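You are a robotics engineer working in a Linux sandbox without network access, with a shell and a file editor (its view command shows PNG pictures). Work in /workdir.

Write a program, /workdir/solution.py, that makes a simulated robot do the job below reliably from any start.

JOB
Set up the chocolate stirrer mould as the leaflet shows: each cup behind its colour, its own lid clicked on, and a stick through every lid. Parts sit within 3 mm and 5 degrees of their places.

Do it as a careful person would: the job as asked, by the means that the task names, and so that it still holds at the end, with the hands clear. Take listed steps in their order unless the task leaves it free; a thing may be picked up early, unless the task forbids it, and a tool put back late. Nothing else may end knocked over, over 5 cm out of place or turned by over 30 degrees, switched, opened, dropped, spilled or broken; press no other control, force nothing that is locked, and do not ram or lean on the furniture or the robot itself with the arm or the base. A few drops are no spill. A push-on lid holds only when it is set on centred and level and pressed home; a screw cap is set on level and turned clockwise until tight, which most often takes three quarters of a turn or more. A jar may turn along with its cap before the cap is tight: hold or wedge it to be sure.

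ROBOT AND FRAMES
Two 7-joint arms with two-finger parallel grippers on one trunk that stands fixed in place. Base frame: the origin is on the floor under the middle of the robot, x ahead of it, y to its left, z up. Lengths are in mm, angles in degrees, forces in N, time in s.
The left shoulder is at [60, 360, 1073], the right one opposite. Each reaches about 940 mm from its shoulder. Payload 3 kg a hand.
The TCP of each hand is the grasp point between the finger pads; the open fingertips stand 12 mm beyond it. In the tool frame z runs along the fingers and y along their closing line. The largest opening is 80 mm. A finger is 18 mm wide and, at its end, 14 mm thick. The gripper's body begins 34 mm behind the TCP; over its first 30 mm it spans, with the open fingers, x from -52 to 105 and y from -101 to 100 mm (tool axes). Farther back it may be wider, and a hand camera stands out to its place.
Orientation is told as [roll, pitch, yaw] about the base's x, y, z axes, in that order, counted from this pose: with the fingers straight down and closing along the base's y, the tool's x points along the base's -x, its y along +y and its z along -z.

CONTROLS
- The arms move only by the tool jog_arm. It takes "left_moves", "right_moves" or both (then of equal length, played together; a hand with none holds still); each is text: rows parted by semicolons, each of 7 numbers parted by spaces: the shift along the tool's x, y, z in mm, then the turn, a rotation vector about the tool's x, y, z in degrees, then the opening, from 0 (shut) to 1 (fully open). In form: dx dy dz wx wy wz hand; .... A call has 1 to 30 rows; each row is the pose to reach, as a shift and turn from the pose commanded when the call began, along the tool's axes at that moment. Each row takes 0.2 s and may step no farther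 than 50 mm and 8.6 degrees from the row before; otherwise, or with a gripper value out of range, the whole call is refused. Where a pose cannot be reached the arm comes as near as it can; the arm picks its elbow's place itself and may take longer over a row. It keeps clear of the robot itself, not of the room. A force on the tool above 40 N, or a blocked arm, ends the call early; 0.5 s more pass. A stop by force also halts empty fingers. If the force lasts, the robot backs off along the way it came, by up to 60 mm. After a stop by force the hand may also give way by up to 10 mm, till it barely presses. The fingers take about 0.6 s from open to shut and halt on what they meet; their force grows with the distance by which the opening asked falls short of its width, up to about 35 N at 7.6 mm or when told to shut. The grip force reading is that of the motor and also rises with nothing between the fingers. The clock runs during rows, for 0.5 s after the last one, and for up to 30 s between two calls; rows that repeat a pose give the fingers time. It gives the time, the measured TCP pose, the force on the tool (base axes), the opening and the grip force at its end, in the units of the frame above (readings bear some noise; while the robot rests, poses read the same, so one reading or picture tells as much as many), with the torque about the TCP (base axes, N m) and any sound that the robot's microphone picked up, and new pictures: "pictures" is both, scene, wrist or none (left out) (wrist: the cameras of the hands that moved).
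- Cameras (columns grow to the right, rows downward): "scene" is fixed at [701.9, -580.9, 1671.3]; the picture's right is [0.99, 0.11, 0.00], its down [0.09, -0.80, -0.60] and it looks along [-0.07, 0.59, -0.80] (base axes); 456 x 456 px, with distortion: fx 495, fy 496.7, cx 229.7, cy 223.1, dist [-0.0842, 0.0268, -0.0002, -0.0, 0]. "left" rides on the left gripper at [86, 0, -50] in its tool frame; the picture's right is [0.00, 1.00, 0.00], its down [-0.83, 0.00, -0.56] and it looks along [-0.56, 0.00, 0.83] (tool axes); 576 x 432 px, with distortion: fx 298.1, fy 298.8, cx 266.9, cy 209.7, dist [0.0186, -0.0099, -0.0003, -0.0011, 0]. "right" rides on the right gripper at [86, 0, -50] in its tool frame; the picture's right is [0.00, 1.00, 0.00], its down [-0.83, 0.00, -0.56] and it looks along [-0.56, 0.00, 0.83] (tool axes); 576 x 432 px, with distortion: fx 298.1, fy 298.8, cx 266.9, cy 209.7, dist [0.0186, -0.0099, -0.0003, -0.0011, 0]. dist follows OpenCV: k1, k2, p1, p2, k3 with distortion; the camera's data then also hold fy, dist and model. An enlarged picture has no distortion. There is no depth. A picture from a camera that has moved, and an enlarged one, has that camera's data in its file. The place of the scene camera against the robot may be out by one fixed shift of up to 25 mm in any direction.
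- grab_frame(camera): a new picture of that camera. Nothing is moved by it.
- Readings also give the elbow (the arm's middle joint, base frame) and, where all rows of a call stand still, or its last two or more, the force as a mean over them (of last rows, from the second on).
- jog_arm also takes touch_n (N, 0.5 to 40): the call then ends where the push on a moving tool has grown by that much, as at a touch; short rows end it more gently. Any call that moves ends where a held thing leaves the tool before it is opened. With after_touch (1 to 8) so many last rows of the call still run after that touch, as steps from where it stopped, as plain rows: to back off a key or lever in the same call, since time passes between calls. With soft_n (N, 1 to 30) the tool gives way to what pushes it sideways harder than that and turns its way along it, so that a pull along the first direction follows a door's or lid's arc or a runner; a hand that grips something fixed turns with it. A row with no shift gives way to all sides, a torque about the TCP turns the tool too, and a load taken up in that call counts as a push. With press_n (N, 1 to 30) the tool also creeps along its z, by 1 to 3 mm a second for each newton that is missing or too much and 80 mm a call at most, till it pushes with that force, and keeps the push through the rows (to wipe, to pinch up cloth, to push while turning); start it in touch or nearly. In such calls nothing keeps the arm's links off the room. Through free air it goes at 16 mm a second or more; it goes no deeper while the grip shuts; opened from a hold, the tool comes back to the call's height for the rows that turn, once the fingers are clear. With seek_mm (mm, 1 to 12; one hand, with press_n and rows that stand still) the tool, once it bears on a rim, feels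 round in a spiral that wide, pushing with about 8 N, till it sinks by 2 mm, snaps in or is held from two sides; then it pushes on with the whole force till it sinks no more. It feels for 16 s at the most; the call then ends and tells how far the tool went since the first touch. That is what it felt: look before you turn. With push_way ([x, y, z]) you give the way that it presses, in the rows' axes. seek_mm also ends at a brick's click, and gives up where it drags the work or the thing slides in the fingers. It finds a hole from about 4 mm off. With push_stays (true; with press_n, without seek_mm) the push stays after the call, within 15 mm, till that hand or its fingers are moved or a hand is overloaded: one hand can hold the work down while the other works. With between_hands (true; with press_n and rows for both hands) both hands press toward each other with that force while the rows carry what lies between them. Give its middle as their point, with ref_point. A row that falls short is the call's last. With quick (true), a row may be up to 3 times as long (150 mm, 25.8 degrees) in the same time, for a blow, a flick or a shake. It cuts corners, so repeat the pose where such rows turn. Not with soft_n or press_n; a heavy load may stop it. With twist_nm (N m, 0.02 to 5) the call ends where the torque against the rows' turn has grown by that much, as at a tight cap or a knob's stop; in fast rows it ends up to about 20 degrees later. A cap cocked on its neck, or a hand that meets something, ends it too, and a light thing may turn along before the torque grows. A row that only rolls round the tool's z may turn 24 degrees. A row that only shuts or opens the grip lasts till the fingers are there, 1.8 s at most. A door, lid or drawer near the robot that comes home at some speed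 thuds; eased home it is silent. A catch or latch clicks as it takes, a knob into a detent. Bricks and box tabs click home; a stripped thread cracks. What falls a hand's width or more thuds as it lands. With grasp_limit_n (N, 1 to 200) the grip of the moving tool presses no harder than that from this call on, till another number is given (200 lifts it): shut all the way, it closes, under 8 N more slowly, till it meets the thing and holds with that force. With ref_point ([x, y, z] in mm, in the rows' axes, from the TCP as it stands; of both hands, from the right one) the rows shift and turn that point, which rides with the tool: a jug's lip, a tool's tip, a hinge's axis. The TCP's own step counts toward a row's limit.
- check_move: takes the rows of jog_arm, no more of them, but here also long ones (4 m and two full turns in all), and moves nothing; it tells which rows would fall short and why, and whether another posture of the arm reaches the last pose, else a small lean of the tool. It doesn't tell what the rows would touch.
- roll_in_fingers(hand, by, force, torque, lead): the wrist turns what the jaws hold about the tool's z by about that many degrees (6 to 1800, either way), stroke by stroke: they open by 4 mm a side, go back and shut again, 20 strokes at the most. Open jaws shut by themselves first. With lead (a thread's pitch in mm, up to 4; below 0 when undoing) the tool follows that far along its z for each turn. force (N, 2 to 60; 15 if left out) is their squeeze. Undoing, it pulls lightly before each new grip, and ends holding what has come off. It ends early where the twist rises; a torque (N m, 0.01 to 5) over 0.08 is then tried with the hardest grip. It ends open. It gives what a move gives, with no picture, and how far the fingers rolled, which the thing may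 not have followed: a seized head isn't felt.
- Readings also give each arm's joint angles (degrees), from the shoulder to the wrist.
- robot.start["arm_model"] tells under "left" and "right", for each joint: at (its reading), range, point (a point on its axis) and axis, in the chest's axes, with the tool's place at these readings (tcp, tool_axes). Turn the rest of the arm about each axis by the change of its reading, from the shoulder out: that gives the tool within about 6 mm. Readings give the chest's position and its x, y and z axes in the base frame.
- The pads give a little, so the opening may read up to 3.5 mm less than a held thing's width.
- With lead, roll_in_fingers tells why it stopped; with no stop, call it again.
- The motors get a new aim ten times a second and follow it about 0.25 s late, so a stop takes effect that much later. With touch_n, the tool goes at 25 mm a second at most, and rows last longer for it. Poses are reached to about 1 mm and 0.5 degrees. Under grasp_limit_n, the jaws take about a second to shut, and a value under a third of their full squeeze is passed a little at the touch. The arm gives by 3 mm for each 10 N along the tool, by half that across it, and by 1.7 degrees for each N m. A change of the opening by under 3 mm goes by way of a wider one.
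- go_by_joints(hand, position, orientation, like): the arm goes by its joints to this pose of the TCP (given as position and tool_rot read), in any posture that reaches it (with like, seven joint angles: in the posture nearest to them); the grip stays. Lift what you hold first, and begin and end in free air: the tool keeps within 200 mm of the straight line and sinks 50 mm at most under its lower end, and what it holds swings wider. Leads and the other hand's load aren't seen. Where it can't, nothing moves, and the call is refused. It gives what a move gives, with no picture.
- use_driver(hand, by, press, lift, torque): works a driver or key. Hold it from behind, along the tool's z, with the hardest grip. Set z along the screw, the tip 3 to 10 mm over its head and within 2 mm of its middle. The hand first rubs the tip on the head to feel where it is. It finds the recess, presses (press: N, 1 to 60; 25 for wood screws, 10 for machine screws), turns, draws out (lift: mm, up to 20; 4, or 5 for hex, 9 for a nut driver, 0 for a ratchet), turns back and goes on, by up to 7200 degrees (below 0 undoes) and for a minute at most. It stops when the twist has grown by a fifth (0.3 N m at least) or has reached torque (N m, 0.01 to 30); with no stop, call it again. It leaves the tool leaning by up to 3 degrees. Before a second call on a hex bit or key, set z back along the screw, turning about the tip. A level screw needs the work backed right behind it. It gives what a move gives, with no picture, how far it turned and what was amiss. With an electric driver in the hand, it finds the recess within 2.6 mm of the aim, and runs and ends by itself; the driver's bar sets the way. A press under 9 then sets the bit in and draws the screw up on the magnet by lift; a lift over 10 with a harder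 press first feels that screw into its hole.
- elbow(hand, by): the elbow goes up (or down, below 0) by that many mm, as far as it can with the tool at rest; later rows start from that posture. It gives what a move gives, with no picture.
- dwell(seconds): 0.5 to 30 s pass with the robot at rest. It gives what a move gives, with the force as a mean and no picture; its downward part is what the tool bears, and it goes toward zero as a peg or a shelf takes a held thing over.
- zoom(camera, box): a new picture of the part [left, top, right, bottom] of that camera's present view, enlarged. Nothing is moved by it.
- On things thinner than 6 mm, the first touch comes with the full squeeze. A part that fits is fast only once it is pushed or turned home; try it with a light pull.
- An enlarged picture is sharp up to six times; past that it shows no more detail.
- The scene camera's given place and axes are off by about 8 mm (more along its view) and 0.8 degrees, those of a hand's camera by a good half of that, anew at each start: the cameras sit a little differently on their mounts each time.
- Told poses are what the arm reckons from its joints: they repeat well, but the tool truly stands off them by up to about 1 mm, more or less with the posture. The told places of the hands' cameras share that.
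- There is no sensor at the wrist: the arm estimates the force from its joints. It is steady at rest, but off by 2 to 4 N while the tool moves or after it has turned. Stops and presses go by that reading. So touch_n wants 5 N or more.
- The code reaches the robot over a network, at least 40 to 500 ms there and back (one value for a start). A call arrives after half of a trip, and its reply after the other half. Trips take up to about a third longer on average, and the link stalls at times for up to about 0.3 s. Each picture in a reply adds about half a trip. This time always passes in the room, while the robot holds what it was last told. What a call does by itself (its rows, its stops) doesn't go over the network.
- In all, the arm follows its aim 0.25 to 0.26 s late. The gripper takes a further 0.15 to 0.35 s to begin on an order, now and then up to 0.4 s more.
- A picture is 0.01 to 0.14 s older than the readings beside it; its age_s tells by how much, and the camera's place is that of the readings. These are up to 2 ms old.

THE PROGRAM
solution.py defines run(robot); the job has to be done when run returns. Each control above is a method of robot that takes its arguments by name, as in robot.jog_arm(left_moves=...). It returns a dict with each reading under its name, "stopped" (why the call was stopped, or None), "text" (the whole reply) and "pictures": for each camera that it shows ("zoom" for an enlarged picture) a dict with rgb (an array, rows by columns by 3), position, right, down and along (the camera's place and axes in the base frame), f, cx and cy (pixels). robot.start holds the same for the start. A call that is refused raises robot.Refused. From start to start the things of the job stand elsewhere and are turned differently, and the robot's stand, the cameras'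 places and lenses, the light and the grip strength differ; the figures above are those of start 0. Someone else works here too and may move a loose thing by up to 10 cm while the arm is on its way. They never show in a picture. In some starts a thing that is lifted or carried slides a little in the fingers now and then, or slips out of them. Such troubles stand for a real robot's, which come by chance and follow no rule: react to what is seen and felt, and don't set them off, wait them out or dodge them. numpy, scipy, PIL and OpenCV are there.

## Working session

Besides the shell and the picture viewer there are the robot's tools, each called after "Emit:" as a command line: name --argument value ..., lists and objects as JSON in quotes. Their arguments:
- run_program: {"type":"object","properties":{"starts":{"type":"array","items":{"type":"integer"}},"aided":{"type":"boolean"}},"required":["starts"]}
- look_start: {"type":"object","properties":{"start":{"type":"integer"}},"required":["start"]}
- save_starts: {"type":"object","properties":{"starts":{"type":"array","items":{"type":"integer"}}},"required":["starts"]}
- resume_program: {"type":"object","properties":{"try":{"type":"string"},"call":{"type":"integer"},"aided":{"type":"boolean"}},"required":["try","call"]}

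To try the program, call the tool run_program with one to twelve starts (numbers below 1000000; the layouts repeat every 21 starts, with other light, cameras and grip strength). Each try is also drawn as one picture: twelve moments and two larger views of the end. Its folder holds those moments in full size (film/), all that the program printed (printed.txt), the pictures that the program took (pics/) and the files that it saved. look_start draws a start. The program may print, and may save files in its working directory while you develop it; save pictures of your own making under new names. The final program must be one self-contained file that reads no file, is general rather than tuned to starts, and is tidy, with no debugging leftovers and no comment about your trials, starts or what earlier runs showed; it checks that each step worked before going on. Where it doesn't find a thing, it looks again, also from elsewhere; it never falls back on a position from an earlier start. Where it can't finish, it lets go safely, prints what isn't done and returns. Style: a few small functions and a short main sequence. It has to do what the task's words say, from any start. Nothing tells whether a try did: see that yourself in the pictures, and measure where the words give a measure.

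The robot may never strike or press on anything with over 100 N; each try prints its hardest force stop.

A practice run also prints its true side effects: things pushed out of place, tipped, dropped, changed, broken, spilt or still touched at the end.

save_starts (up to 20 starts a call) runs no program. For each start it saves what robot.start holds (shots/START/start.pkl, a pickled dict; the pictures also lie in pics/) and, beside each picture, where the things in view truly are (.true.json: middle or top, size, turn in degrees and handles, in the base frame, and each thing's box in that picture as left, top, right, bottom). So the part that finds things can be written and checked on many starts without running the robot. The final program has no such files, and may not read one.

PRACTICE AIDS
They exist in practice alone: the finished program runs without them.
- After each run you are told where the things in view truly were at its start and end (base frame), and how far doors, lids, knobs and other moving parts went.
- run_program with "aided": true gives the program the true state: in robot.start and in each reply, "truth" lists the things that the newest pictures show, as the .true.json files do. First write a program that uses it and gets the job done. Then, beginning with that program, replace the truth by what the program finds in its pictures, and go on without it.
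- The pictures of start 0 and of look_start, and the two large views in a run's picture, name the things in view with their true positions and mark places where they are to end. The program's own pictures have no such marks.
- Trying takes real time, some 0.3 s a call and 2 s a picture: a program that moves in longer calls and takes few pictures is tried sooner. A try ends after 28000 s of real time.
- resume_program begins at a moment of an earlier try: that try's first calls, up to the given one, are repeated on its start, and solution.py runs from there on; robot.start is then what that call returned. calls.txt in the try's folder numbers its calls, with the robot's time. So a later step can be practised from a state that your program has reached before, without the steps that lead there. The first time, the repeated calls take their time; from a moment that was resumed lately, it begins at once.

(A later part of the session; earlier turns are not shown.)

```bash
cd /workdir && cat src/d_kit.py src/e_job.py src/z_dev.py
```

```text
# ---------------------------------------------------------------- the kit and where it is

VIEWPOINTS = (hand_pose((620, -90, 1190), 25, 34), hand_pose((520, 0, 1170), 45, 34),
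              hand_pose((690, -230, 1150), 15, 34), hand_pose((520, -180, 1170), 25, 34))
ON_THE_LEVEL = (3, 3, 0, 0, 0, 2)


@dataclass(eq=False)
class Thing:
    name: str
    shape: Shape
    colour: str = None
    base: "Thing" = None        # what it is to sit on
    seat: np.ndarray = None     # its place on that
    pose: np.ndarray = None     # None while it is lost
    seated: bool = False

    @property
    def place(self):
        return self.base.pose @ self.seat


class Kit:
    """What is known of the things on the table and of the one in the hand."""

    def __init__(self, arm):
        self.arm, self.held, self.in_hand = arm, None, None
        self.table, self.leaflet = Thing("table", TABLE), Thing("leaflet", LEAFLET)
        self.stand, self.block = Thing("stand", STAND), Thing("stick block", BLOCK)
        self.plate = Thing("plate", PLATE, None, self.stand, shift(z=40))
        self.cups = [Thing(colour + " cup", CUP, colour, self.plate) for colour in TONES]
        self.lids = [Thing(cup.colour + " lid", LID, cup.colour, cup, shift(z=33.2)) for cup in self.cups]
        self.sticks = [Thing("stick for the " + lid.name, STICK, None, lid, shift(z=-29)) for lid in self.lids]

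    @property
    def parts(self):
        return [self.plate] + self.cups + self.lids + self.sticks

    def others(self, *things):
        """The (shape, pose) of all else whose place is known."""
        return [(thing.shape, thing.pose) for thing in [self.table, self.leaflet, self.stand, self.block] + self.parts
                if thing.pose is not None and thing not in things]

    def gaps(self, tool, opening, obstacles, load=np.zeros((0, 3))):
        """The room between each obstacle and the hand at this pose, with a load given as points on the tool."""
        bodies = ((apply(tool, np.vstack([fingers(opening).skin(), load])), 0), (apply(tool, PALM.skin()), 3),
                  (self.arm.wrist(tool)[None], 65))
        return np.array([min(shape.distance(apply(inv(pose), points), margin + 12).min() - margin
                             for points, margin in bodies) for shape, pose in obstacles])

    def travel(self, goal):
        """Go to the goal, or as near above it as there is room, over all that is in the way."""
        load = apply(self.in_hand, self.held.shape.skin()) if self.held else np.zeros((0, 3))
        opening, obstacles = round(max(self.arm.opening, self.arm.asked_opening)), self.others(self.held)

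        def clear(pose, room):
            return pose[2, 3] > 1140 or (self.gaps(pose, opening, obstacles, load) > room).all()

        while not clear(goal, 3):
            goal = shift(z=5) @ goal
        way = [self.arm.pose, goal]
        while not all(clear(between(*way, share), 8) for share in np.linspace(0, 1, 30)):
            floor = min(pose[2, 3] for pose in way) + 10
            way = [shift(z=max(floor - pose[2, 3], 0)) @ pose for pose in way]
        self.arm.move(way[0], way[0], way[1], way[1], goal)

    def look(self, *poses_and_shapes):
        """A view enlarged on these shapes, or else the whole view."""
        points = [apply(pose, shape.skin()[::3]) for pose, shape in poses_and_shapes]
        view = self.arm.look(around(np.vstack(points), 7) if points else None)
        if self.held:
            self.held.pose = self.arm.pose @ self.in_hand
        return view

    def match(self, thing, guess, freedom=ON_THE_LEVEL):
        """The thing's pose near the guess, or None if a close look does not show it there."""
        view = self.look((guess, thing.shape))
        turns = (0,) if thing.shape.solids[0].r else (-2, -1, 0, 1, 2)
        _, pose = search(view, thing.shape, guess, 7, turns)[0]
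        view = view.past(self.others(thing, self.table, self.block))
        pose, support = max((fit([view], thing.shape, start, freedom) for start in (guess, pose)), key=lambda f: f[1])
        return pose if support > 0.55 else None

    def locate(self, thing, freedom=(3, 3, 2, 0, 0, 2)):
        """Take a close look at where the thing is now."""
        pose = self.match(thing, thing.pose, freedom)
        if pose is None:
            raise Trouble(f"the {thing.name} is no longer where it was")
        thing.pose = pose

    def find(self, view, thing):
        """Look for the thing all over the table."""
        turns = (0,) if thing.shape.solids[0].r else range(0, 180, 2)
        for _, guess in search(view, thing.shape, shift(*view.eye[:2], self.table.pose[2, 3]), 380, turns, 8):
            guess = spun(guess, 180 * (guess[:2, 1] @ guess[:2, 3] < 0))
            if thing.colour in (None, self.colour_at(view, thing, guess)):
                pose = self.match(thing, guess)
                if pose is not None:
                    return pose
        return None

    def colour_at(self, view, thing, pose):
        top, beside = (view.colours(apply(pose, Prism(0, 0, radius).perimeter()[0] + height * UP))
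                       for radius, height in ((17, thing.shape.bounds()[1][2]), (40, 0)))
        gaps = colour_gaps(top, beside) if len(top) and len(beside) else {None: 0}
        return min(gaps, key=gaps.get)

    def find_table(self, view):
        """The table's height, roughly from the size of the lids and then from that of the plate."""
        under = shift(*view.eye[:2])
        rough = max(range(700, 1000, 6),
                    key=lambda z: sum(score for score, _ in search(view, LID, under @ shift(z=z), 330, count=3)))
        _, pose = search(view, PLATE, under @ shift(z=rough), 330, range(0, 180, 2))[0]
        guesses = [moved_to(pose, view.eye + (spot(pose) - view.eye) * share) for share in np.arange(0.92, 1.08, 0.005)]
        _, pose = max((search(view, PLATE, guess, 15, (-1, 0, 1))[0] for guess in guesses), key=lambda m: m[0])
        return self.match(self.plate, pose, (3, 3, 5, 0, 0, 2))

    def find_leaflet(self, view):
        guesses = [self.stand.pose @ shift(x, 60) @ LEAFLET_SLOPE for x in (-70, 0, 70)]
        _, pose = max((search(view, LEAFLET, guess, 40, range(-20, 21), cell=2)[0] for guess in guesses),
                      key=lambda m: m[0])
        score, pose = search(view, LEAFLET, pose, 10, np.linspace(-1, 1, 9))[0]
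        return pose if score > 0.3 else None

    def find_stick(self, stick):
        taken = [spot(other.pose) for other in self.sticks if other.pose is not None]
        for hole in BLOCK_HOLES:
            guess = self.block.pose @ hole
            if all(length(spot(guess) - point) > 15 for point in taken):
                pose = self.match(stick, guess)
                if pose is not None:
                    return pose
        return None

    def survey(self):
        """Find all that lies loose, from one viewpoint after another."""
        wanted = [self.stand] * (not self.plate.seated) + [self.block]
        wanted += [part for part in self.parts if not part.seated and part is not self.held]
        for viewpoint in VIEWPOINTS:
            self.travel(viewpoint)
            view = self.look()
            if self.table.pose is None:
                self.table.pose = self.find_table(view)
                if self.table.pose is None:
                    continue
            for thing in wanted:
                if thing.pose is not None:
                    thing.pose = self.match(thing, thing.pose)
            for thing in wanted:
                if thing.pose is None and thing.shape is not STICK:
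                    thing.pose = self.find(view, thing)
                elif thing.pose is None and self.block.pose is not None:
                    thing.pose = self.find_stick(thing)
            if self.leaflet.pose is None and self.stand.pose is not None:
                self.leaflet.pose = self.find_leaflet(view)
            wanted = [thing for thing in wanted if thing.pose is None]
            if not wanted and self.leaflet.pose is not None:
                return
        raise Trouble("could not find the " + ", ".join(thing.name for thing in wanted or [self.leaflet]))

    def read_labels(self):
        """Give each cup the seat behind the label of its colour, and order the parts from right to left."""
        self.travel(self.stand.pose @ hand_pose((0, -170, 120), 90, 45))
        self.locate(self.stand)
        view = self.look((self.stand.pose, STAND))
        whites = view.colours(apply(self.stand.pose, [(x, -42, 0) for x in range(-110, 111, 5)]))
        label = np.array([(x, -28.5, z) for x in range(-18, 19, 2) for z in range(7, 16, 2)])
        gaps = [colour_gaps(view.colours(apply(self.stand.pose @ shift(x), label)), whites) for x in SEATS]
        order = min(itertools.permutations(range(4)),
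                    key=lambda order: sum(gap[self.cups[i].colour] for gap, i in zip(gaps, order)))
        self.cups, self.lids, self.sticks = ([parts[i] for i in order] for parts in (self.cups, self.lids, self.sticks))
        for cup, x in zip(self.cups, SEATS):
            cup.seat = shift(x, 0, -20)


# ---------------------------------------------------------------- handling the parts

class Handling(NamedTuple):
    pinch: tuple    # the point of the part where the fingertips' lowest edge goes
    width: float    # what the fingers close on
    depth: float    # how far it sinks into its place from the first contact
    spins: tuple    # turns about its axis that make no difference


ANY_SPIN = tuple(range(0, 360, 5))
HANDLING = {PLATE: Handling((0, -6.3, 1.5), 18, 18, (0, 180)), CUP: Handling((0, -3, 32), 40.4, 30, ANY_SPIN),
            LID: Handling((0, -3, 7.7), 38.5, 6, ANY_SPIN), STICK: Handling((0, -4, 76), 14, 43, ANY_SPIN)}
TILTS = (20, 15, 25, 30, 35, 40, 45, 10)
SPARE_OPENING = 10
SLIDES = [shift(z=z) @ turn(y=angle) for z in (0, 4) for angle in (0, 3, -3, 7, -7, 12, -12)]


def grasp(part, tilt):
    """The tool's pose in the frame of the part it holds."""
    return hand_pose(HANDLING[part.shape].pinch, 90, tilt) @ shift(8.5, 0, -12)


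def best_spin(kit, part, pose, hold, obstacles):
    """The (cost, turn about its axis) at which the part is best held at this pose."""
    handling, best = HANDLING[part.shape], (np.inf, 0)
    for strain, spin in sorted((kit.arm.strain(pose @ turn(z=spin) @ hold), spin) for spin in handling.spins):
        if strain >= best[0]:
            break
        tool = pose @ turn(z=spin) @ hold
        gaps = kit.gaps(tool, handling.width + SPARE_OPENING, obstacles)
        cost = strain + (np.maximum(7 - gaps, 0) ** 2).sum()
        if gaps.min() > 0.5 and cost < best[0] and kit.arm.posture(tool) is not None:
            best = cost, spin
    return best


def plan_hold(kit, part):
    """The hold on the part that leaves the most room both where it lies and where it goes."""
    options = []
    for tilt in TILTS:
        here, spin = best_spin(kit, part, part.pose, grasp(part, tilt), kit.others(part))
        there, _ = best_spin(kit, part, part.place, grasp(part, tilt), kit.others(part, part.base))
        options.append((here + there + ((tilt - 20) / 8) ** 2, spin, tilt))
    cost, spin, tilt = min(options)
    if cost == np.inf:
        raise Trouble(f"there is no room to take hold of the {part.name}")
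    return turn(z=spin) @ grasp(part, tilt)


def backed_off(tool, height):
    """From here the camera sees, past the fingers, where they were."""
    return shift(*(45 * unit(np.cross(tool[:3, 1], UP)) + height * UP)) @ tool


def check_grip(kit):
    """See how the part sits between the fingers now."""
    part, arm = kit.held, kit.arm
    view = kit.look((arm.pose @ kit.in_hand, part.shape)).past(kit.others(part, kit.table, kit.block))
    pose, support = None, 0.6
    for slide in SLIDES:
        trial = fit([view], part.shape, arm.pose @ slide @ kit.in_hand, (3, 1, 3, 3, 5, 3), arm.pose, (2.5, 1.5, 0.8, 0.4))
        if trial[1] > support + 0.01:
            pose, support = trial
        if support > 0.96:
            break
    if pose is None:
        raise Trouble(f"the {part.name} has shifted in the fingers")
    part.pose, kit.in_hand = pose, inv(arm.pose) @ pose


def pick(kit, part):
    arm, handling = kit.arm, HANDLING[part.shape]
    hold = plan_hold(kit, part)
    arm.ease_elbow()
    top = part.shape.bounds()[1][2] - handling.pinch[2]
    arm.asked_opening = handling.width + SPARE_OPENING
    kit.travel(backed_off(part.pose @ hold, top + 45))
    kit.locate(part)
    kit.travel(shift(z=top + 9) @ part.pose @ hold)
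    kit.locate(part)
    if arm.lower(part.pose @ hold) > 3:
        raise Trouble(f"the fingers met something on the way to the {part.name}")
    arm.settle(part.pose @ hold, np.eye(4), 0.7)
    arm.grip(0)
    if abs(arm.opening + 1 - handling.width) > 3.5:
        arm.grip(handling.width + SPARE_OPENING)
        raise Trouble(f"the fingers missed the {part.name}")
    kit.held, kit.in_hand = part, inv(arm.pose) @ part.pose
    arm.move(shift(z=30 if part.shape is STICK else 10) @ arm.pose, pace=10)
    check_grip(kit)


def insert(kit, part):
    """Carry the held part to its place and lower it in."""
    arm, depth = kit.arm, HANDLING[part.shape].depth
    cost, spin = best_spin(kit, part, part.place, inv(kit.in_hand), kit.others(part, part.base))
    if cost == np.inf:
        raise Trouble(f"there is no room to put the {part.name} in")

    def tool(height):
        return shift(z=height) @ part.place @ turn(z=spin) @ inv(kit.in_hand)

    kit.travel(backed_off(tool(depth), 50 if part.shape is PLATE else 20))
    kit.locate(part.base)
    check_grip(kit)
    kit.travel(tool(depth + 9))
    for _ in range(4):
        check_grip(kit)
        arm.settle(tool(depth + 2), kit.in_hand, 0.6)
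        if arm.lower(tool(0)) < 3.5:
            return
        arm.move(tool(depth + 5), pace=10)
    raise Trouble(f"the {part.name} does not go in")


def let_go(kit):
    kit.arm.grip(kit.arm.opening + 8)
    kit.held = None
    kit.arm.move(shift(z=25) @ kit.arm.pose, pace=10)


def install(kit, part):
    for _ in range(3):
        try:
            if not kit.held:
                pick(kit, part)
            insert(kit, part)
            if part.shape is LID:
                for f in (8, 14, 20):
                    if not any('snap' in h for h in kit.arm.heard[-3:]):
                        kit.arm.move(shift(z=-f / 3) @ kit.arm.pose, pace=1, touch_n=f)
            let_go(kit)
            part.pose = part.place
            kit.travel(backed_off(kit.arm.pose, 15))
            kit.locate(part, (2, 2, 2, 3, 3, 1))
            log('SEATED', part.name, spot(inv(part.place) @ part.pose), rotvec(inv(part.place) @ part.pose))
            part.pose, part.seated = part.place, True
            return
        except Trouble as trouble:
            log('TROUBLE', trouble)
            kit.arm.rest()
            if kit.held and kit.arm.opening < HANDLING[part.shape].width - 6:
                kit.held = None
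                log('LOST')
            kit.survey()
    raise Trouble(f"the {part.name} could not be put in its place")


def run(robot):
    left, arm = Arm(robot, "left"), Arm(robot, "right")
    kit = Kit(arm)
    left.move(moved_to(left.pose, spot(left.pose) * (1, 1, 0) + (-40, 20, 1230)), moved_to(left.pose, (400, 450, 1230)))
    arm.move(hand_pose((560, -280, 1200), -120, 0))
    arm.swing_to(VIEWPOINTS[0])
    arm.calibrate()
    kit.survey()
    kit.read_labels()
    log('table', kit.table.pose[2, 3])
    for part in kit.parts:
        install(kit, part)


# ================= development wrapper (not in the final file)
import pickle, builtins, time, traceback
np.set_printoptions(precision=1, suppress=True, linewidth=250)
_log = open('log.txt', 'w'); _views = []; _truth = {}
def log(*a): builtins.print(*a, file=_log, flush=True)
class Spy:
    def __init__(s, robot): s.r = robot; s.start = robot.start; s.Refused = robot.Refused; s.n = 0; s.see(robot.start, False)
    def see(s, o, say=True):
        seen = {}
        for t in o.get('truth', []):
            n = t['name'].replace(' mould', '').replace('wooden stirrer ', '')
            seen.setdefault(n, []).append((*t['centre'], t['yaw'] if ('plate' in n or 'stand' in n or 'block' in n or 'leaf' in n) else 0, t['tilt']))
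        for n, v in seen.items():
            new = [x for x in v if x not in _truth.get(n, [])]
            if new and say: log('      TRUTH', n, new)
            _truth[n] = (_truth.get(n, []) + new) if n == 'stick' else v
    def __getattr__(s, name):
        def call(**kw):
            s.n += 1
            o = getattr(s.r, name)(**kw)
            if name not in ('zoom', 'dwell', 'check_move') and 'right_position' in o:
                extra = {k: str(v)[:90] for k, v in o.items() if not k.startswith(('left', 'right', 'chest', 'stopped ')) and k not in ('text', 'pictures', 'truth', 'time_s') and v is not None}
                log('   #%d' % s.n, name[:3], 't', o['time_s'], o['right_position'], o['right_tool_rot'], 'F', o['right_ft_force'], 'op', o['right_opening'], 'q', np.round(o['right_joint angles']).astype(int).tolist(), {k: v for k, v in kw.items() if k.endswith(('_n', '_mm'))} or '', extra or '')
            s.see(o)
            return o
        return call
_init = View.__init__
def _spy_init(self, picture, correction, covers=()):
    _init(self, picture, correction, covers)
    self.id = len(_views)
    _views.append(dict(pic={**picture, 'rgb': cv2.imencode('.png', picture['rgb'])[1]}, correction=correction, tool=covers[0][1] if covers else None, opening=2 * covers[0][0].plain[1].y - 14 if covers else None, fits=[]))
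View.__init__ = _spy_init
_fit = fit
def _name(shape):
    return next((k for k, v in globals().items() if v is shape), 'PADS')
def fit(views, shape, pose, freedom, *a, **k):
    p, su = _fit(views, shape, pose, freedom, *a, **k)
    for v in views: _views[v.id]['fits'].append((_name(shape), pose, p, su))
    return p, su
def _trace(owner, name):
    f = owner[name] if isinstance(owner, dict) else getattr(owner, name)
    def g(*a, **k):
        log('>', name, *[x.name for x in a if isinstance(x, Thing)], 'cpu %.0f' % time.process_time())
        r = f(*a, **k)
        if name == 'survey': log('  ', [(t.name, None if t.pose is None else np.round(spot(t.pose)).astype(int).tolist()) for t in [a[0].stand, a[0].leaflet] + a[0].parts if not t.seated])
        return r
    owner.__setitem__(name, g) if isinstance(owner, dict) else setattr(owner, name, g)
for _n in ('pick', 'insert', 'let_go', 'set_down', 'press_home'):
    if _n in globals(): _trace(globals(), _n)
_trace(Kit, 'survey')
def _seen(owner, name):
    f = owner[name] if isinstance(owner, dict) else getattr(owner, name)
    def g(*a, **k):
        try: return f(*a, **k)
        finally:
            F = _views[-1]['fits']
            if F:
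                n, _, p, su = max(F, key=lambda x: x[3]); _views[-1]['fits'] = [(n, F[0][1], p, su)]
                log('   ', name, 'v%d' % (len(_views) - 1), n, spot(p), 'd', spot(p) - spot(F[0][1]), 'lean %.1f su %.2f/%.2f n%d' % (lean(p), su, F[0][3], len(F)))
    owner.__setitem__(name, g) if isinstance(owner, dict) else setattr(owner, name, g)
_seen(Kit, 'match'); _seen(globals(), 'check_grip')
_run = run
def run(robot):
    try: _run(Spy(robot))
    except Exception: log(traceback.format_exc()); builtins.print(traceback.format_exc()[-150:])
    finally: pickle.dump(_views, open('views.pkl', 'wb')); log('cpu', time.process_time())
```

```bash
cd /workdir && cat p0.py && echo ---- && cat t2.py && echo ---- && cat sm.py && echo ---- && cat lg.sh && echo ---- && cat sv.py && echo --- && cat tab.py && ls runs shots | head -80
```

```text
import pickle,time
exec(open('src/a_geom.py').read()+open('src/b_vis.py').read()+open('src/c_arm.py').read())
np.set_printoptions(precision=1,suppress=True,linewidth=200)
class R: start=pickle.load(open('shots/7/start.pkl','rb'))
a=Arm(R,'right')
for k,v in a.model.items(): print(k,v.tolist())
for p,h,t in [((620,-120,1190),20,34),((660,-120,1150),20,34),((930,-150,872),14,35),((412,41,896),45,20),((750,0,920),0,20),((750,0,960),25,65)]:
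    t0=time.time(); q=a.posture(hand_pose(p,h,t)); print(p,h,t,q,q is not None and a.links(q)[1],time.time()-t0)
----
from sv import *
import time,json,os
np.set_printoptions(precision=2,suppress=True,linewidth=220)
def truth(n):
    T={}
    for f in glob.glob(f'shots/{n%21}/pics/*.true.json'):
        for t in json.load(open(f))['things']: T[t['name']]=t
    return T
if __name__=='__main__':
  for run in sorted(glob.glob('runs/009*')+glob.glob('runs/010*')):
    V=load(os.path.basename(run)); T=truth(int(run.split('start')[1]))
    for k in (5,6,7):
        v=view(V[k]); t0=time.time()
        zs=np.arange(750,960,5); sc=[sum(s for s,_ in search(v,LID,shift(*v.eye[:2],z),330,count=3)) for z in zs]
        o=np.argsort(sc)[::-1][:4]; t1=time.time()
        t=T['mould stand']; st=shift(*t['centre'][:2],850)@turn(z=t['yaw'])
        t=T['leaflet']; lf=shift(*t['centre'][:2],850)@turn(z=t['yaw'])@shift(y=-96)
        p=search(v,LEAFLET,lf@LEAFLET_SLOPE,15,np.arange(-1.5,1.6,.3))[0]
        q,su=fit([v],LEAFLET,p[1],(3,3,0,0,0,1))
        q2,su2=fit([v],LEAFLET,p[1],(3,3,3,0,0,1))
        print(run,k,zs[o],np.array(sc)[o],round(t1-t0,1),'leaf',round(p[0],2),spot(inv(lf)@q),round(su,2),spot(inv(lf)@q2),round(su2,2))
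    vs=[view(V[k]) for k in (5,6,7)]
    q2,su2=fit(vs,LEAFLET,q,(3,3,3,3,0,1),lf); print('   all',spot(inv(lf)@q2),rotvec(inv(lf)@q2),su2)
----
import sys,glob,re
for d in sorted(sum((glob.glob('runs/'+a) for a in sys.argv[1:]),[])):
    L=open(d+'/log.txt').read().split('\n'); print('==',d,len(L),end=' ')
    print('snaps',sum("'snap'" in l for l in L),'stops',sum("'stopped'" in l for l in L),'seated',sum(l.startswith('SEATED') for l in L),*[l[:12] for l in L if l.startswith(('table','cpu'))])
    su={}
    for l in L:
        m=re.match(r'\s+(match|check_grip) v\d+ (\w+) .* su ([\d.]+)',l)
        if m: su.setdefault(m[1][0]+m[2],[]).append(float(m[3]))
    print('   min su',*['%s %.2f'%(k,min(v)) for k,v in su.items()])
    cur=''
    for i,l in enumerate(L):
        if l.startswith('>'): cur=l[2:].split(' cpu')[0]
        if l.startswith(('TROUBLE','LOST','NOTE','> set_down','> press')) or re.match(r'\w*(Error|Trouble|Refused)',l): print('  ',i,cur,':',l[:150])
        elif 'heard' in l and "'snap'" not in l: print('  ',i,cur,':',l[l.index('heard'):][:100])
----
# usage: lg.sh dir from-pattern to-pattern
awk -v a="$2" -v b="$3" 'f&&$0~b{exit} $0~a{f=1} f' $1/log.txt | sed -E 's/ q \[[^]]*\]//; s/, / /g; s/ t [0-9.]+//; s/\.0([] )])/\1/g; s/ +/ /g' | cut -c1-${4:-170}
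----
import sys,pickle,glob
from PIL import Image, ImageDraw
exec(open('src/a_geom.py').read()+open('src/b_vis.py').read())
def load(run):
    return pickle.load(open(glob.glob(f'runs/{run}')[0]+'/views.pkl','rb'))
def view(e):
    pic={**e['pic'],'rgb':cv2.imdecode(e['pic']['rgb'],1)}
    v=View(pic,e['correction'],[(fingers(e['opening']),e['tool'])] if e['tool'] is not None else []); v.raw=pic['rgb']; return v
if __name__=='__main__':
    V=load(sys.argv[1]); n=int(sys.argv[2]); ims=[]
    for k in map(int,sys.argv[3:]):
        v=view(V[k]); im=v.raw.copy()
        for nm,p0,p,su in V[k]['fits']:
            if nm=='PADS': continue
            P=apply(p,globals()[nm].edges(apply(inv(p),v.eye))[0])
            for u in v.project(P[v.shows(P)]): cv2.circle(im,(int(u[0]*16),int(u[1]*16)),10,(0,0,255) if su>.5 else (255,0,255),-1,cv2.LINE_AA,4)
        i=Image.fromarray(im); ImageDraw.Draw(i).text((3,3),str(k),fill=(255,255,0)); ims.append(i)
    im=Image.new('RGB',(576*n,436*((len(ims)+n-1)//n)))
    for k,i in enumerate(ims): im.paste(i,((k%n)*576,(k//n)*436))
    if n>3: im=im.resize((im.width*3//n,im.height*3//n),Image.LANCZOS)
    im.save('pics/m1.png')
---
import json,pickle,numpy as np
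for i in range(20):
    T={}
    for c in ['scene','left','right']:
        for t in json.load(open(f'shots/{i}/pics/000_{c}.true.json'))['things']:
            T[t['name']]=t
    s=pickle.load(open(f'shots/{i}/start.pkl','rb'))
    def f(n,y=False):
        if n not in T: return '--'
        t=T[n]; return '%d,%d'%tuple(t['centre'][:2])+(('/%d'%t['yaw']) if y else '')
    print(i,'z',T['mould stand']['foot_top_z'][0],'chest',s['chest position'][2],'st',f('mould stand',1),'pl',f('four-hole plate',1),'blk',f('stick block',1),'lf',f('leaflet',1),'cups',*[f(c+' mould cup') for c in ['brown','cream','orange','green']],'lids',*[f(c+' mould lid') for c in ['brown','cream','orange','green']],[n for n in T if 'mould' not in n and n not in('leaflet','stick block','four-hole plate','wooden stirrer stick')])
    if i<6: print('    ',s['left_position'],s['right_position'],s['left_tool_rot'],[T[n]['size'] for n in ['mould stand','four-hole plate','brown mould cup','brown mould lid','wooden stirrer stick','stick block']], s['pictures']['left']['f'],s['pictures']['left']['rgb'].shape)
runs:
002_start0
003_start0
004_start0
004_start18
004_start3
004_start9
005_start1
005_start16
005_start19
005_start2
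005_start5
006_start1
007_start7
009_start0
010_start18
010_start19
010_start6
010_start9
011_start2
012_start0
012_start1
012_start7
013_start0
013_start7

shots:
0
1
10
11
12
13
14
15
16
17
18
19
2
3
4
5
6
7
8
9
```

View /workdir/start0/pics/000_scene.png

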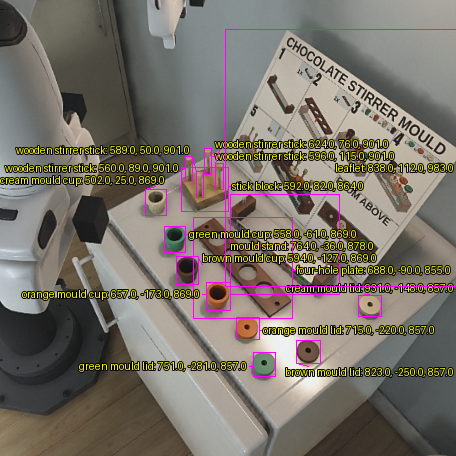

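```bash
cd /workdir && python3 tab.py | cut -c1-230 | grep -v '^   ' && python3 p0.py && cat shots/0/pics/000_scene.true.json | head -c 1500
```

```text
0 z 850.0 chest 1073.0 st 764,-36/-39 pl 688,-90/-45 blk 592,82/-54 lf 838,112/-45 cups 594,-127 502,25 657,-173 558,-61 lids 823,-250 931,-148 715,-220 751,-281 []
1 z 850.0 chest 1073.0 st 725,-6/-45 pl 653,-54/-45 blk 585,124/-40 lf 812,140/-44 cups 557,-94 488,84 616,-148 471,8 lids 790,-178 867,-156 681,-184 760,-250 []
2 z 850.0 chest 1073.0 st 680,-19/-39 pl 617,-90/-45 blk 495,97/-44 lf 805,85/-44 cups 533,-106 441,41 593,-165 437,-50 lids 747,-227 830,-200 632,-233 685,-292 []
3 z 850.0 chest 1073.2 st 757,43/-49 pl 688,-19/-45 blk 616,173/-34 lf 882,145/-46 cups 579,-57 467,63 665,-96 550,122 lids 899,-142 812,-131 733,-156 777,-225 []
4 z 850.0 chest 1073.0 st 707,12/-48 pl 653,-54/-45 blk 559,127/-51 lf 833,115/-46 cups 560,-83 490,71 599,-143 511,-6 lids 793,-214 835,-131 670,-155 698,-219 []
5 z 850.0 chest 1073.1 st 766,-21/-43 pl 689,-78/141 blk 609,108/-44 lf 871,93/-45 cups 606,-107 567,43 650,-180 502,20 lids 842,-225 901,-132 719,-230 775,-301 []
6 z 850.0 chest 1073.1 st 681,-16/-40 pl 639,-99/-44 blk 499,80/-70 lf 792,94/-45 cups 523,-139 412,41 576,-177 482,-91 lids 763,-232 832,-142 653,-234 695,-282 []
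7 z 850.0 chest 1073.2 st 753,-5/-47 pl 666,-46/-43 blk 593,139/-61 lf 816,148/-46 cups 583,-77 467,34 640,-126 523,-18 lids 793,-180 899,-123 686,-174 745,-272 []
8 z 850.0 chest 1072.8 st 763,17/-48 pl 688,-19/-45 blk 589,163/-42 lf 841,158/-43 cups 609,-41 521,112 662,-117 556,4 lids 847,-178 912,-121 722,-169 777,-228 []
9 z 850.0 chest 1073.0 st 733,-68/-55 pl 653,-125/-45 blk 528,4/-37 lf 836,58/-45 cups 562,-169 435,-36 607,-215 492,-83 lids 814,-258 890,-220 652,-257 723,-284 []
10 z 850.0 chest 1072.9 st 724,11/-53 pl 641,-58/-44 blk 517,82/-43 lf 836,128/-45 cups 566,-95 436,26 622,-143 491,-17 lids 797,-170 859,-133 670,-199 750,-252 []
11 z 850.0 chest 1073.0 st 746,-76/-41 pl 653,-129/-43 blk 519,29/-21 lf 835,61/-46 cups 552,-152 440,-31 602,-212 515,-93 lids 765,-240 871,-220 671,-249 713,-301 []
12 z 850.0 chest 1073.0 st 740,-26/-43 pl 686,-86/-43 blk 565,52/-37 lf 878,74/-44 cups 596,-99 488,-4 623,-163 528,-64 lids 820,-219 917,-196 713,-242 782,-281 []
13 z 850.0 chest 1073.1 st 762,-33/-49 pl 692,-103/-45 blk 553,54/-49 lf 843,114/-47 cups 602,-120 499,-27 658,-170 550,-71 lids 810,-236 930,-166 719,-229 776,-309 []
14 z 850.0 chest 1073.0 st 743,42/-42 pl 683,-18/-41 blk 597,192/-48 lf 888,145/-46 cups 590,-35 523,102 629,-88 498,24 lids 833,-202 895,-114 671,-141 764,-185 []
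15 z 850.0 chest 1073.1 st 755,60/-41 pl 694,-17/-42 blk 555,150/-51 lf 871,164/-45 cups 619,-56 498,98 673,-98 533,42 lids 854,-170 886,-81 704,-156 765,-220 []
16 z 850.0 chest 1072.9 st 794,27/-45 pl 733,-48/-55 blk 583,118/-44 lf 906,128/-45 cups 642,-96 520,24 694,-133 563,-25 lids 849,-175 913,-140 740,-182 823,-264 []
17 z 850.0 chest 1073.1 st 773,48/-43 pl 675,4/-47 blk 600,189/-49 lf 871,164/-45 cups 600,-23 510,83 647,-95 546,26 lids 804,-160 878,-104 691,-167 758,-212 []
18 z 850.0 chest 1073.1 st 793,77/-50 pl 723,16/-45 blk 612,171/-17 lf 908,180/-45 cups 642,-13 530,128 705,-71 573,69 lids 821,-107 916,-74 744,-136 834,-189 []
19 z 850.0 chest 1072.9 st 736,-89/-48 pl 699,-182/-43 blk 615,35/-45 lf 872,1/-44 cups 586,-176 501,-29 633,-239 539,-114 lids 820,-306 849,-225 719,-300 790,-365 []
at [9.77, -6.18, 5.69, 117.34, 0.62, 68.84, 15.15]
range [[-164.0, 164.0], [-99.0, 99.0], [-164.0, 164.0], [6.0, 174.0], [-164.0, 164.0], [-33.0, 179.0], [-209.0, 119.0]]
point [[60.0, -360.0, 0.0], [60.0, -360.0, 0.0], [26.5, -365.8, 314.2], [105.5, -343.9, 323.0], [479.6, -241.3, 261.1], [479.6, -241.3, 261.1], [564.5, -218.3, 154.1]]
axis [[0.0, 0.0, 1.0], [-0.1696, 0.9855, 0.0], [-0.1061, -0.0183, 0.9942], [-0.266, 0.9639, -0.0107], [0.8998, 0.2443, -0.3614], [-0.2622, 0.965, -0.0006], [-0.0004, -0.0007, -1.0]]
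slides [False, False, False, False, False, False, False]
tcp [564.4, -218.4, 54.1]
tool_axes [[-1.0, -0.0009, 0.0004], [-0.0009, 1.0, -0.0007], [-0.0004, -0.0007, -1.0]]
(620, -120, 1190) 20 34 [ -75.    31.7  108.8  119.1  -51.2   45.1 -143.6] -35.00000001005029 0.023342370986938477
(660, -120, 1150) 20 34 [ -62.7   31.7   93.9  115.4  -54.5   40.9 -143.4] -35.00000003446584 0.019686222076416016
(930, -150, 872) 14 35 [  -2.1   77.1   35.7   43.2  -47.8   33.5 -164. ] -34.99999999601684 0.028981924057006836
(412, 41, 896) 45 20 [ -28.2   37.1   72.1  136.1  -77.8   31.6 -122.4] -35.00000000072369 0.022100210189819336
(750, 0, 920) 0 20 [  -3.4   53.3   45.6   80.1  -59.1   51.3 -121. ] -34.99999928553341 0.019861459732055664
(750, 0, 960) 25 65 [ -14.5   50.1   48.3   91.9 -146.8   20.8  -65. ] -34.999999992560525 0.02354288101196289
{"time_s": 0.0, "things": [{"name": "mould stand", "centre": [764.0, -36.0, 878.0], "size": [236.0, 60.0, 57.0], "yaw": -39.0, "tilt": 0, "foot_top_z": [850.0, 907.0], "box": [230, 194, 339, 294]}, {"name": "four-hole plate", "centre": [688.0, -90.0, 855.0], "size": [236.0, 52.0, 10.0], "yaw": -45.0, "tilt": 0, "foot_top_z": [850.0, 860.0], "box": [193, 217, 292, 318]}, {"name": "brown mould cup", "centre": [594.0, -127.0, 869.0], "size": [41.0, 41.0, 39.0], "yaw": -37.0, "tilt": 0, "foot_top_z": [850.0, 889.0], "box": [176, 256, 198, 284]}, {"name": "wooden stirrer stick", "centre": [596.0, 115.0, 901.0], "size": [14.0, 14.0, 90.0], "yaw": -54.0, "tilt": 0, "foot_top_z": [856.0, 946.0], "box": [204, 148, 211, 174]}, {"name": "cream mould cup", "centre": [502.0, 25.0, 869.0], "size": [41.0, 41.0, 39.0], "yaw": -70.0, "tilt": 0, "foot_top_z": [850.0, 889.0], "box": [145, 189, 166, 215]}, {"name": "wooden stirrer stick", "centre": [624.0, 76.0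, 901.0], "size": [14.0, 14.0, 90.0], "yaw": -54.0, "tilt": 0, "foot_top_z": [856.0, 946.0], "box": [215, 163, 223, 189]}, {"name": "orange mould cup", "centre": [657.0, -173.0, 869.0], "size": [41.0, 41.0, 39.0], "yaw": -32.0, "tilt": 0, "foot_top_z": [850.0, 889.0], "box": [206, 282, 230, 310]}, {"name": "wooden stirrer stick", "centre": [560.0, 89.0, 901.0], "size": [14.0, 14.0, 90.0], "yaw": -54.0, "tilt": 0, "foot_top_z": [856.0, 946.0], "box": [185, 156, 192, 181]}, {"name": "green mould cup", "centre": [558.0, -61.0, 869.0], "size":
```

```bash
cd /workdir && grep -n "#" runs/012_start1/log.txt | sed -E 's/ F \[[^]]*\]//' | awk 'NR%9==1' | cut -c1-170 | head -40; grep -n -B6 -m1 TROUBLE runs/013_start0/log.txt | cut -c1-200
```

```text
1:   #1 jog t 2.9 [540.8, -207.1, 1123.4] [0.1, -0.1, -0.1] op 80.0 q [12, -10, 5, 122, 1, 68, 17]  
17:   #26 jog t 56.7 [653.2, -55.0, 864.3] [0.0, 15.1, -135.0] op 28.0 q [-27, 53, 58, 107, -62, 40, -163]  
40:   #46 jog t 81.8 [724.2, -7.5, 929.1] [0.0, 14.5, -135.3] op 24.8 q [-16, 58, 60, 85, -54, 53, -171]  
61:   #68 jog t 110.0 [776.9, -57.3, 953.7] [-0.1, 20.3, -175.1] op 39.4 q [-11, 51, 48, 82, -56, 50, -133]  
82:   #86 jog t 132.0 [617.9, -148.7, 894.8] [0.1, 20.1, -160.2] op 50.4 q [-37, 33, 55, 126, -63, 25, -135]  
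107:   #105 jog t 156.3 [700.0, -12.5, 954.2] [0.0, 19.8, 164.2] op 47.6 q [-6, 43, 47, 91, -56, 55, -102]  
131:   #129 jog t 186.1 [709.6, 11.1, 946.5] [0.4, 19.9, 164.5] op 38.8 q [0, 46, 43, 85, -55, 56, -103]  
150:   #146 jog t 208.3 [557.7, -94.7, 895.4] [0.0, 19.9, -150.1] op 50.8 q [-33, 28, 56, 132, -60, 21, -139]  
174:   #165 jog t 233.6 [631.1, 57.1, 954.8] [-0.2, 20.2, 164.8] op 46.8 q [3, 38, 44, 96, -54, 54, -95]  
198:   #189 jog t 259.6 [775.5, -56.9, 932.1] [0.2, 20.0, -175.5] op 37.6 q [-8, 50, 43, 82, -53, 47, -133]  
220:   #205 jog t 279.4 [681.3, -185.6, 871.1] [0.0, 24.8, -165.1] op 48.8 q [-27, 37, 40, 117, -67, 19, -132]  
242:   #227 jog t 300.9 [740.9, -24.0, 930.5] [-0.3, 24.2, 169.8] op 35.2 q [-2, 45, 39, 87, -58, 47, -108]  
265:   #244 jog t 322.4 [867.2, -157.8, 871.7] [0.0, 25.1, 175.0] op 48.2 q [-6, 62, 34, 66, -55, 42, -133] {'touch_n': 10} 
286:   #265 jog t 345.4 [708.6, 11.9, 925.6] [0.4, 24.7, 170.0] op 37.8 q [2, 44, 38, 90, -60, 48, -103] {'touch_n': 10} 
306:   #281 jog t 366.3 [791.6, -178.5, 870.2] [0.0, 20.2, -154.8] op 37.8 q [-24, 55, 46, 90, -52, 36, -164]  
332:   #299 jog t 387.4 [631.5, 52.8, 960.9] [-1.0, 19.8, 169.5] op 45.8 q [3, 35, 42, 98, -50, 50, -101]  
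351:   #319 jog t 413.6 [735.5, -76.1, 1027.7] [0.1, 20.2, -154.8] op 13.0 q [-22, 39, 55, 94, -42, 46, -159]  
378:   #340 jog t 439.1 [552.7, 122.1, 967.9] [0.2, 20.0, -134.9] op 24.0 q [-6, 38, 56, 107, -50, 38, -150]  
400:   #362 jog t 462.9 [742.7, -23.3, 1011.3] [-0.1, 20.4, -153.5] op 13.0 q [-13, 44, 52, 87, -45, 48, -157]  
421:   #380 jog t 487.3 [616.4, 124.8, 942.2] [-0.1, 20.3, -140.0] op 24.0 q [-1, 46, 50, 95, -52, 41, -149] {'touch_n': 10} 
440:   #401 jog t 511.2 [709.7, 12.8, 961.7] [0.1, 20.1, -152.0] op 13.0 q [-10, 45, 49, 92, -49, 43, -151] {'touch_n': 10} 
464:   #417 jog t 531.3 [588.7, 90.2, 973.0] [-0.4, 19.9, -140.1] op 13.0 q [-9, 38, 56, 106, -49, 39, -150]  
35-   [('stand', [764, -35, 849]), ('leaflet', [768, 45, 849]), ('plate', [687, -90, 849]), ('brown cup', [593, -128, 849]), ('cream cup', [501, 25, 849]), ('orange cup', [657, -174, 849]), ('green cu
36-   #42 jog t 57.2 [655.6, -166.5, 968.0] [-0.4, 45.0, -129.6] F [1.2, 1.1, 0.8] op 80.0 q [-60, 56, 72, 125, -74, 13, -173]  
37-    match v35 STAND [763.7 -35.1 848.9] d [ 0.1 -0.2 -0.2] lean 0.0 su 0.79/0.79 n2
38-table 849.1411878092463
39-> pick plate cpu 28
40-   #46 jog t 60.9 [655.5, -166.3, 1028.5] [-0.5, 44.9, -129.7] F [3.4, 0.0, 0.3] op 80.0 q [-66, 56, 82, 126, -66, 20, -177]  
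41:TROUBLE a pose is out of the arm's reach
```

```bash
cd /workdir && grep -rl check_move runs/*/calls.txt old *.py | head; grep -rh -A3 "check_move" old/src0/*.py | head -30; grep -h -i "fall short\|check" runs/00[2-7]*/printed.txt runs/00[2-7]*/log.txt 2>/dev/null | cut -c1-400 | head -10
```

```text
runs/003_start0/calls.txt
old/src0/z_dev.py
solution.py
            if name not in ('zoom', 'dwell', 'check_move') and 'right_position' in o:
                extra = {k: v for k, v in o.items() if not k.startswith(('left', 'right', 'chest')) and k not in ('text', 'pictures', 'truth', 'time_s') and v is not None}
                log('   #%d' % s.n, name[:3], 't', o['time_s'], o['right_position'], o['right_tool_rot'], 'F', o['right_ft_force'], 'op', o['right_opening'], 'q', np.round(o['right_joint angles']).astype(int).tolist(), {k: v for k, v in kw.items() if k.endswith(('_n', '_mm'))} or '', extra or '')
            s.see(o)
```

```bash
cd /workdir && grep check_move runs/003_start0/calls.txt | head -3 | cut -c1-300; ls runs/003_start0; head -c 2500 runs/003_start0/printed.txt
```

```text
14 28.1 s check_move
calls.txt
film
film.png
pics
printed.txt
solution.py
right t 3.0 to [ 520. -250. 1200.] err [ 0.2 -0.4  0.4] [-0.   0.1  0.2] q [14.9, -15.9, -1.4, 116.9, -0.3, 79.1, -76.5] F [0.8, -2.1, 2.2] op 80.0 None
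right t 6.1 to [ 520. -250. 1200.] err [0.  0.2 0. ] [-0.1 -0.1 -0.1] q [24.9, -16.3, -9.9, 117.1, -2.9, 78.9, -163.9] F [3.0, -1.5, 3.1] op 80.0 None
left t 9.5 to [ 520.  150. 1280.] err [-0.1  0.   0.2] [ 0.1  0.1 -0.1] q [37.3, -20.2, -25.2, 120.1, 49.1, 71.1, -91.3] F [3.0, 1.3, -3.1] op 80.0 None
left t 13.3 to [ 480.  300. 1250.] err [-0.6 -0.4 -0.6] [0.1 0.  0.3] q [5.0, -23.8, 2.6, 117.0, 0.9, 86.9, 7.6] F [0.4, -0.8, -1.3] op 80.0 None
right t 15.4 to [ 660. -110. 1130.] err [-0.4  0.1  0.8] [ 0.   0.1 -0. ] q [30.5, 1.8, -7.9, 120.1, 3.8, 24.3, -185.3] F [1.8, -0.4, 4.4] op 80.0 None
time_s: 15.4
left_position: [479.3, 300.1, 1249.7]
left_tool_rot: [0.1, 0.0, 0.0]
left_ft_force: [0.0, 0.1, -1.3]
left_moment: [0.06, 0.11, 0.01]
left_opening: 80.0
left_gripper_force: 0.1
left_joint angles: [5.0, -23.8, 2.5, 116.9, 0.9, 86.9, 7.3]
left_elbow: [8.0, 361.0, 1395.1]
right_position: [659.6, -109.9, 1130.8]
right_tool_rot: [-0.1, 33.9, -155.1]
right_ft_force: [1.8, -0.4, 4.4]
right_moment: [-0.32, 0.07, 0.12]
right_opening: 80.0
right_gripper_force: 0.1
right_joint angles: [30.5, 1.8, -7.9, 120.1, 3.8, 24.3, -185.3]
right_elbow: [143.9, -323.1, 1386.1]
right joints allow a turn about the tool's z of: [300.0, -20.0]
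chest position: [-0.2, -0.1, 1073.0]
chest axes: [[1.0, 0.0, 0.0002], [0.0, 1.0, 0.0001], [-0.0002, -0.0001, 1.0]]
right t 17.9 to [ 688.  -90. 1000.] err [ 1.1  0.1 -1.1] [ 0.  -0.1  0. ] q [-9.1, 21.3, 33.1, 115.8, 3.4, 18.6, -208.8] F [3.1, -1.0, 2.0] op 80.0 None
right t 19.5 to [ 764.  -36. 1000.] err [-0.6  0.2  0.9] [-0.2 -0.1 -0. ] q [-9.4, 40.2, 39.7, 91.2, -16.9, 30.4, -201.0] F [2.2, 0.3, 2.6] op 80.0 None
right t 21.9 to [ 931. -148.  950.] err [-0.5 -0.3 -1.6] [0.3 0.3 0.3] q [4.7, 63.1, 16.1, 53.1, -21.0, 28.0, -171.6] F [2.7, -1.5, 2.0] op 80.0 None
right t 24.8 to [ 715. -220. 1030.] err [0.2 1.4 0. ] [-0.  -0.2 -0.3] q [-12.1, 14.2, 24.2, 119.2, -12.6, 17.9, -173.0] F [3.0, -1.4, 2.1] op 80.0 None
right t 27.6 to [ 592.   82. 1030.] err [ 1.1 -0.3 -0.9] [-0.3 -0.  -0.3] q [7.7, 19.5, 32.6, 113.3, -24.4, 21.6, -163.2] F [1.7, -1.0, 3.2] op 80.0 None
{'stopped': None, 'text': 'every row is in reach', 'every row is in reach': '', 'truth': [{'name': 'mould stand', 'centre': [764.0, -36.0, 878.0], 'size': [236.0, 60.0, 57.0], 'yaw': -39.0, 'tilt': 0, 'foot_top_z': [850.0, 907.0]},
```

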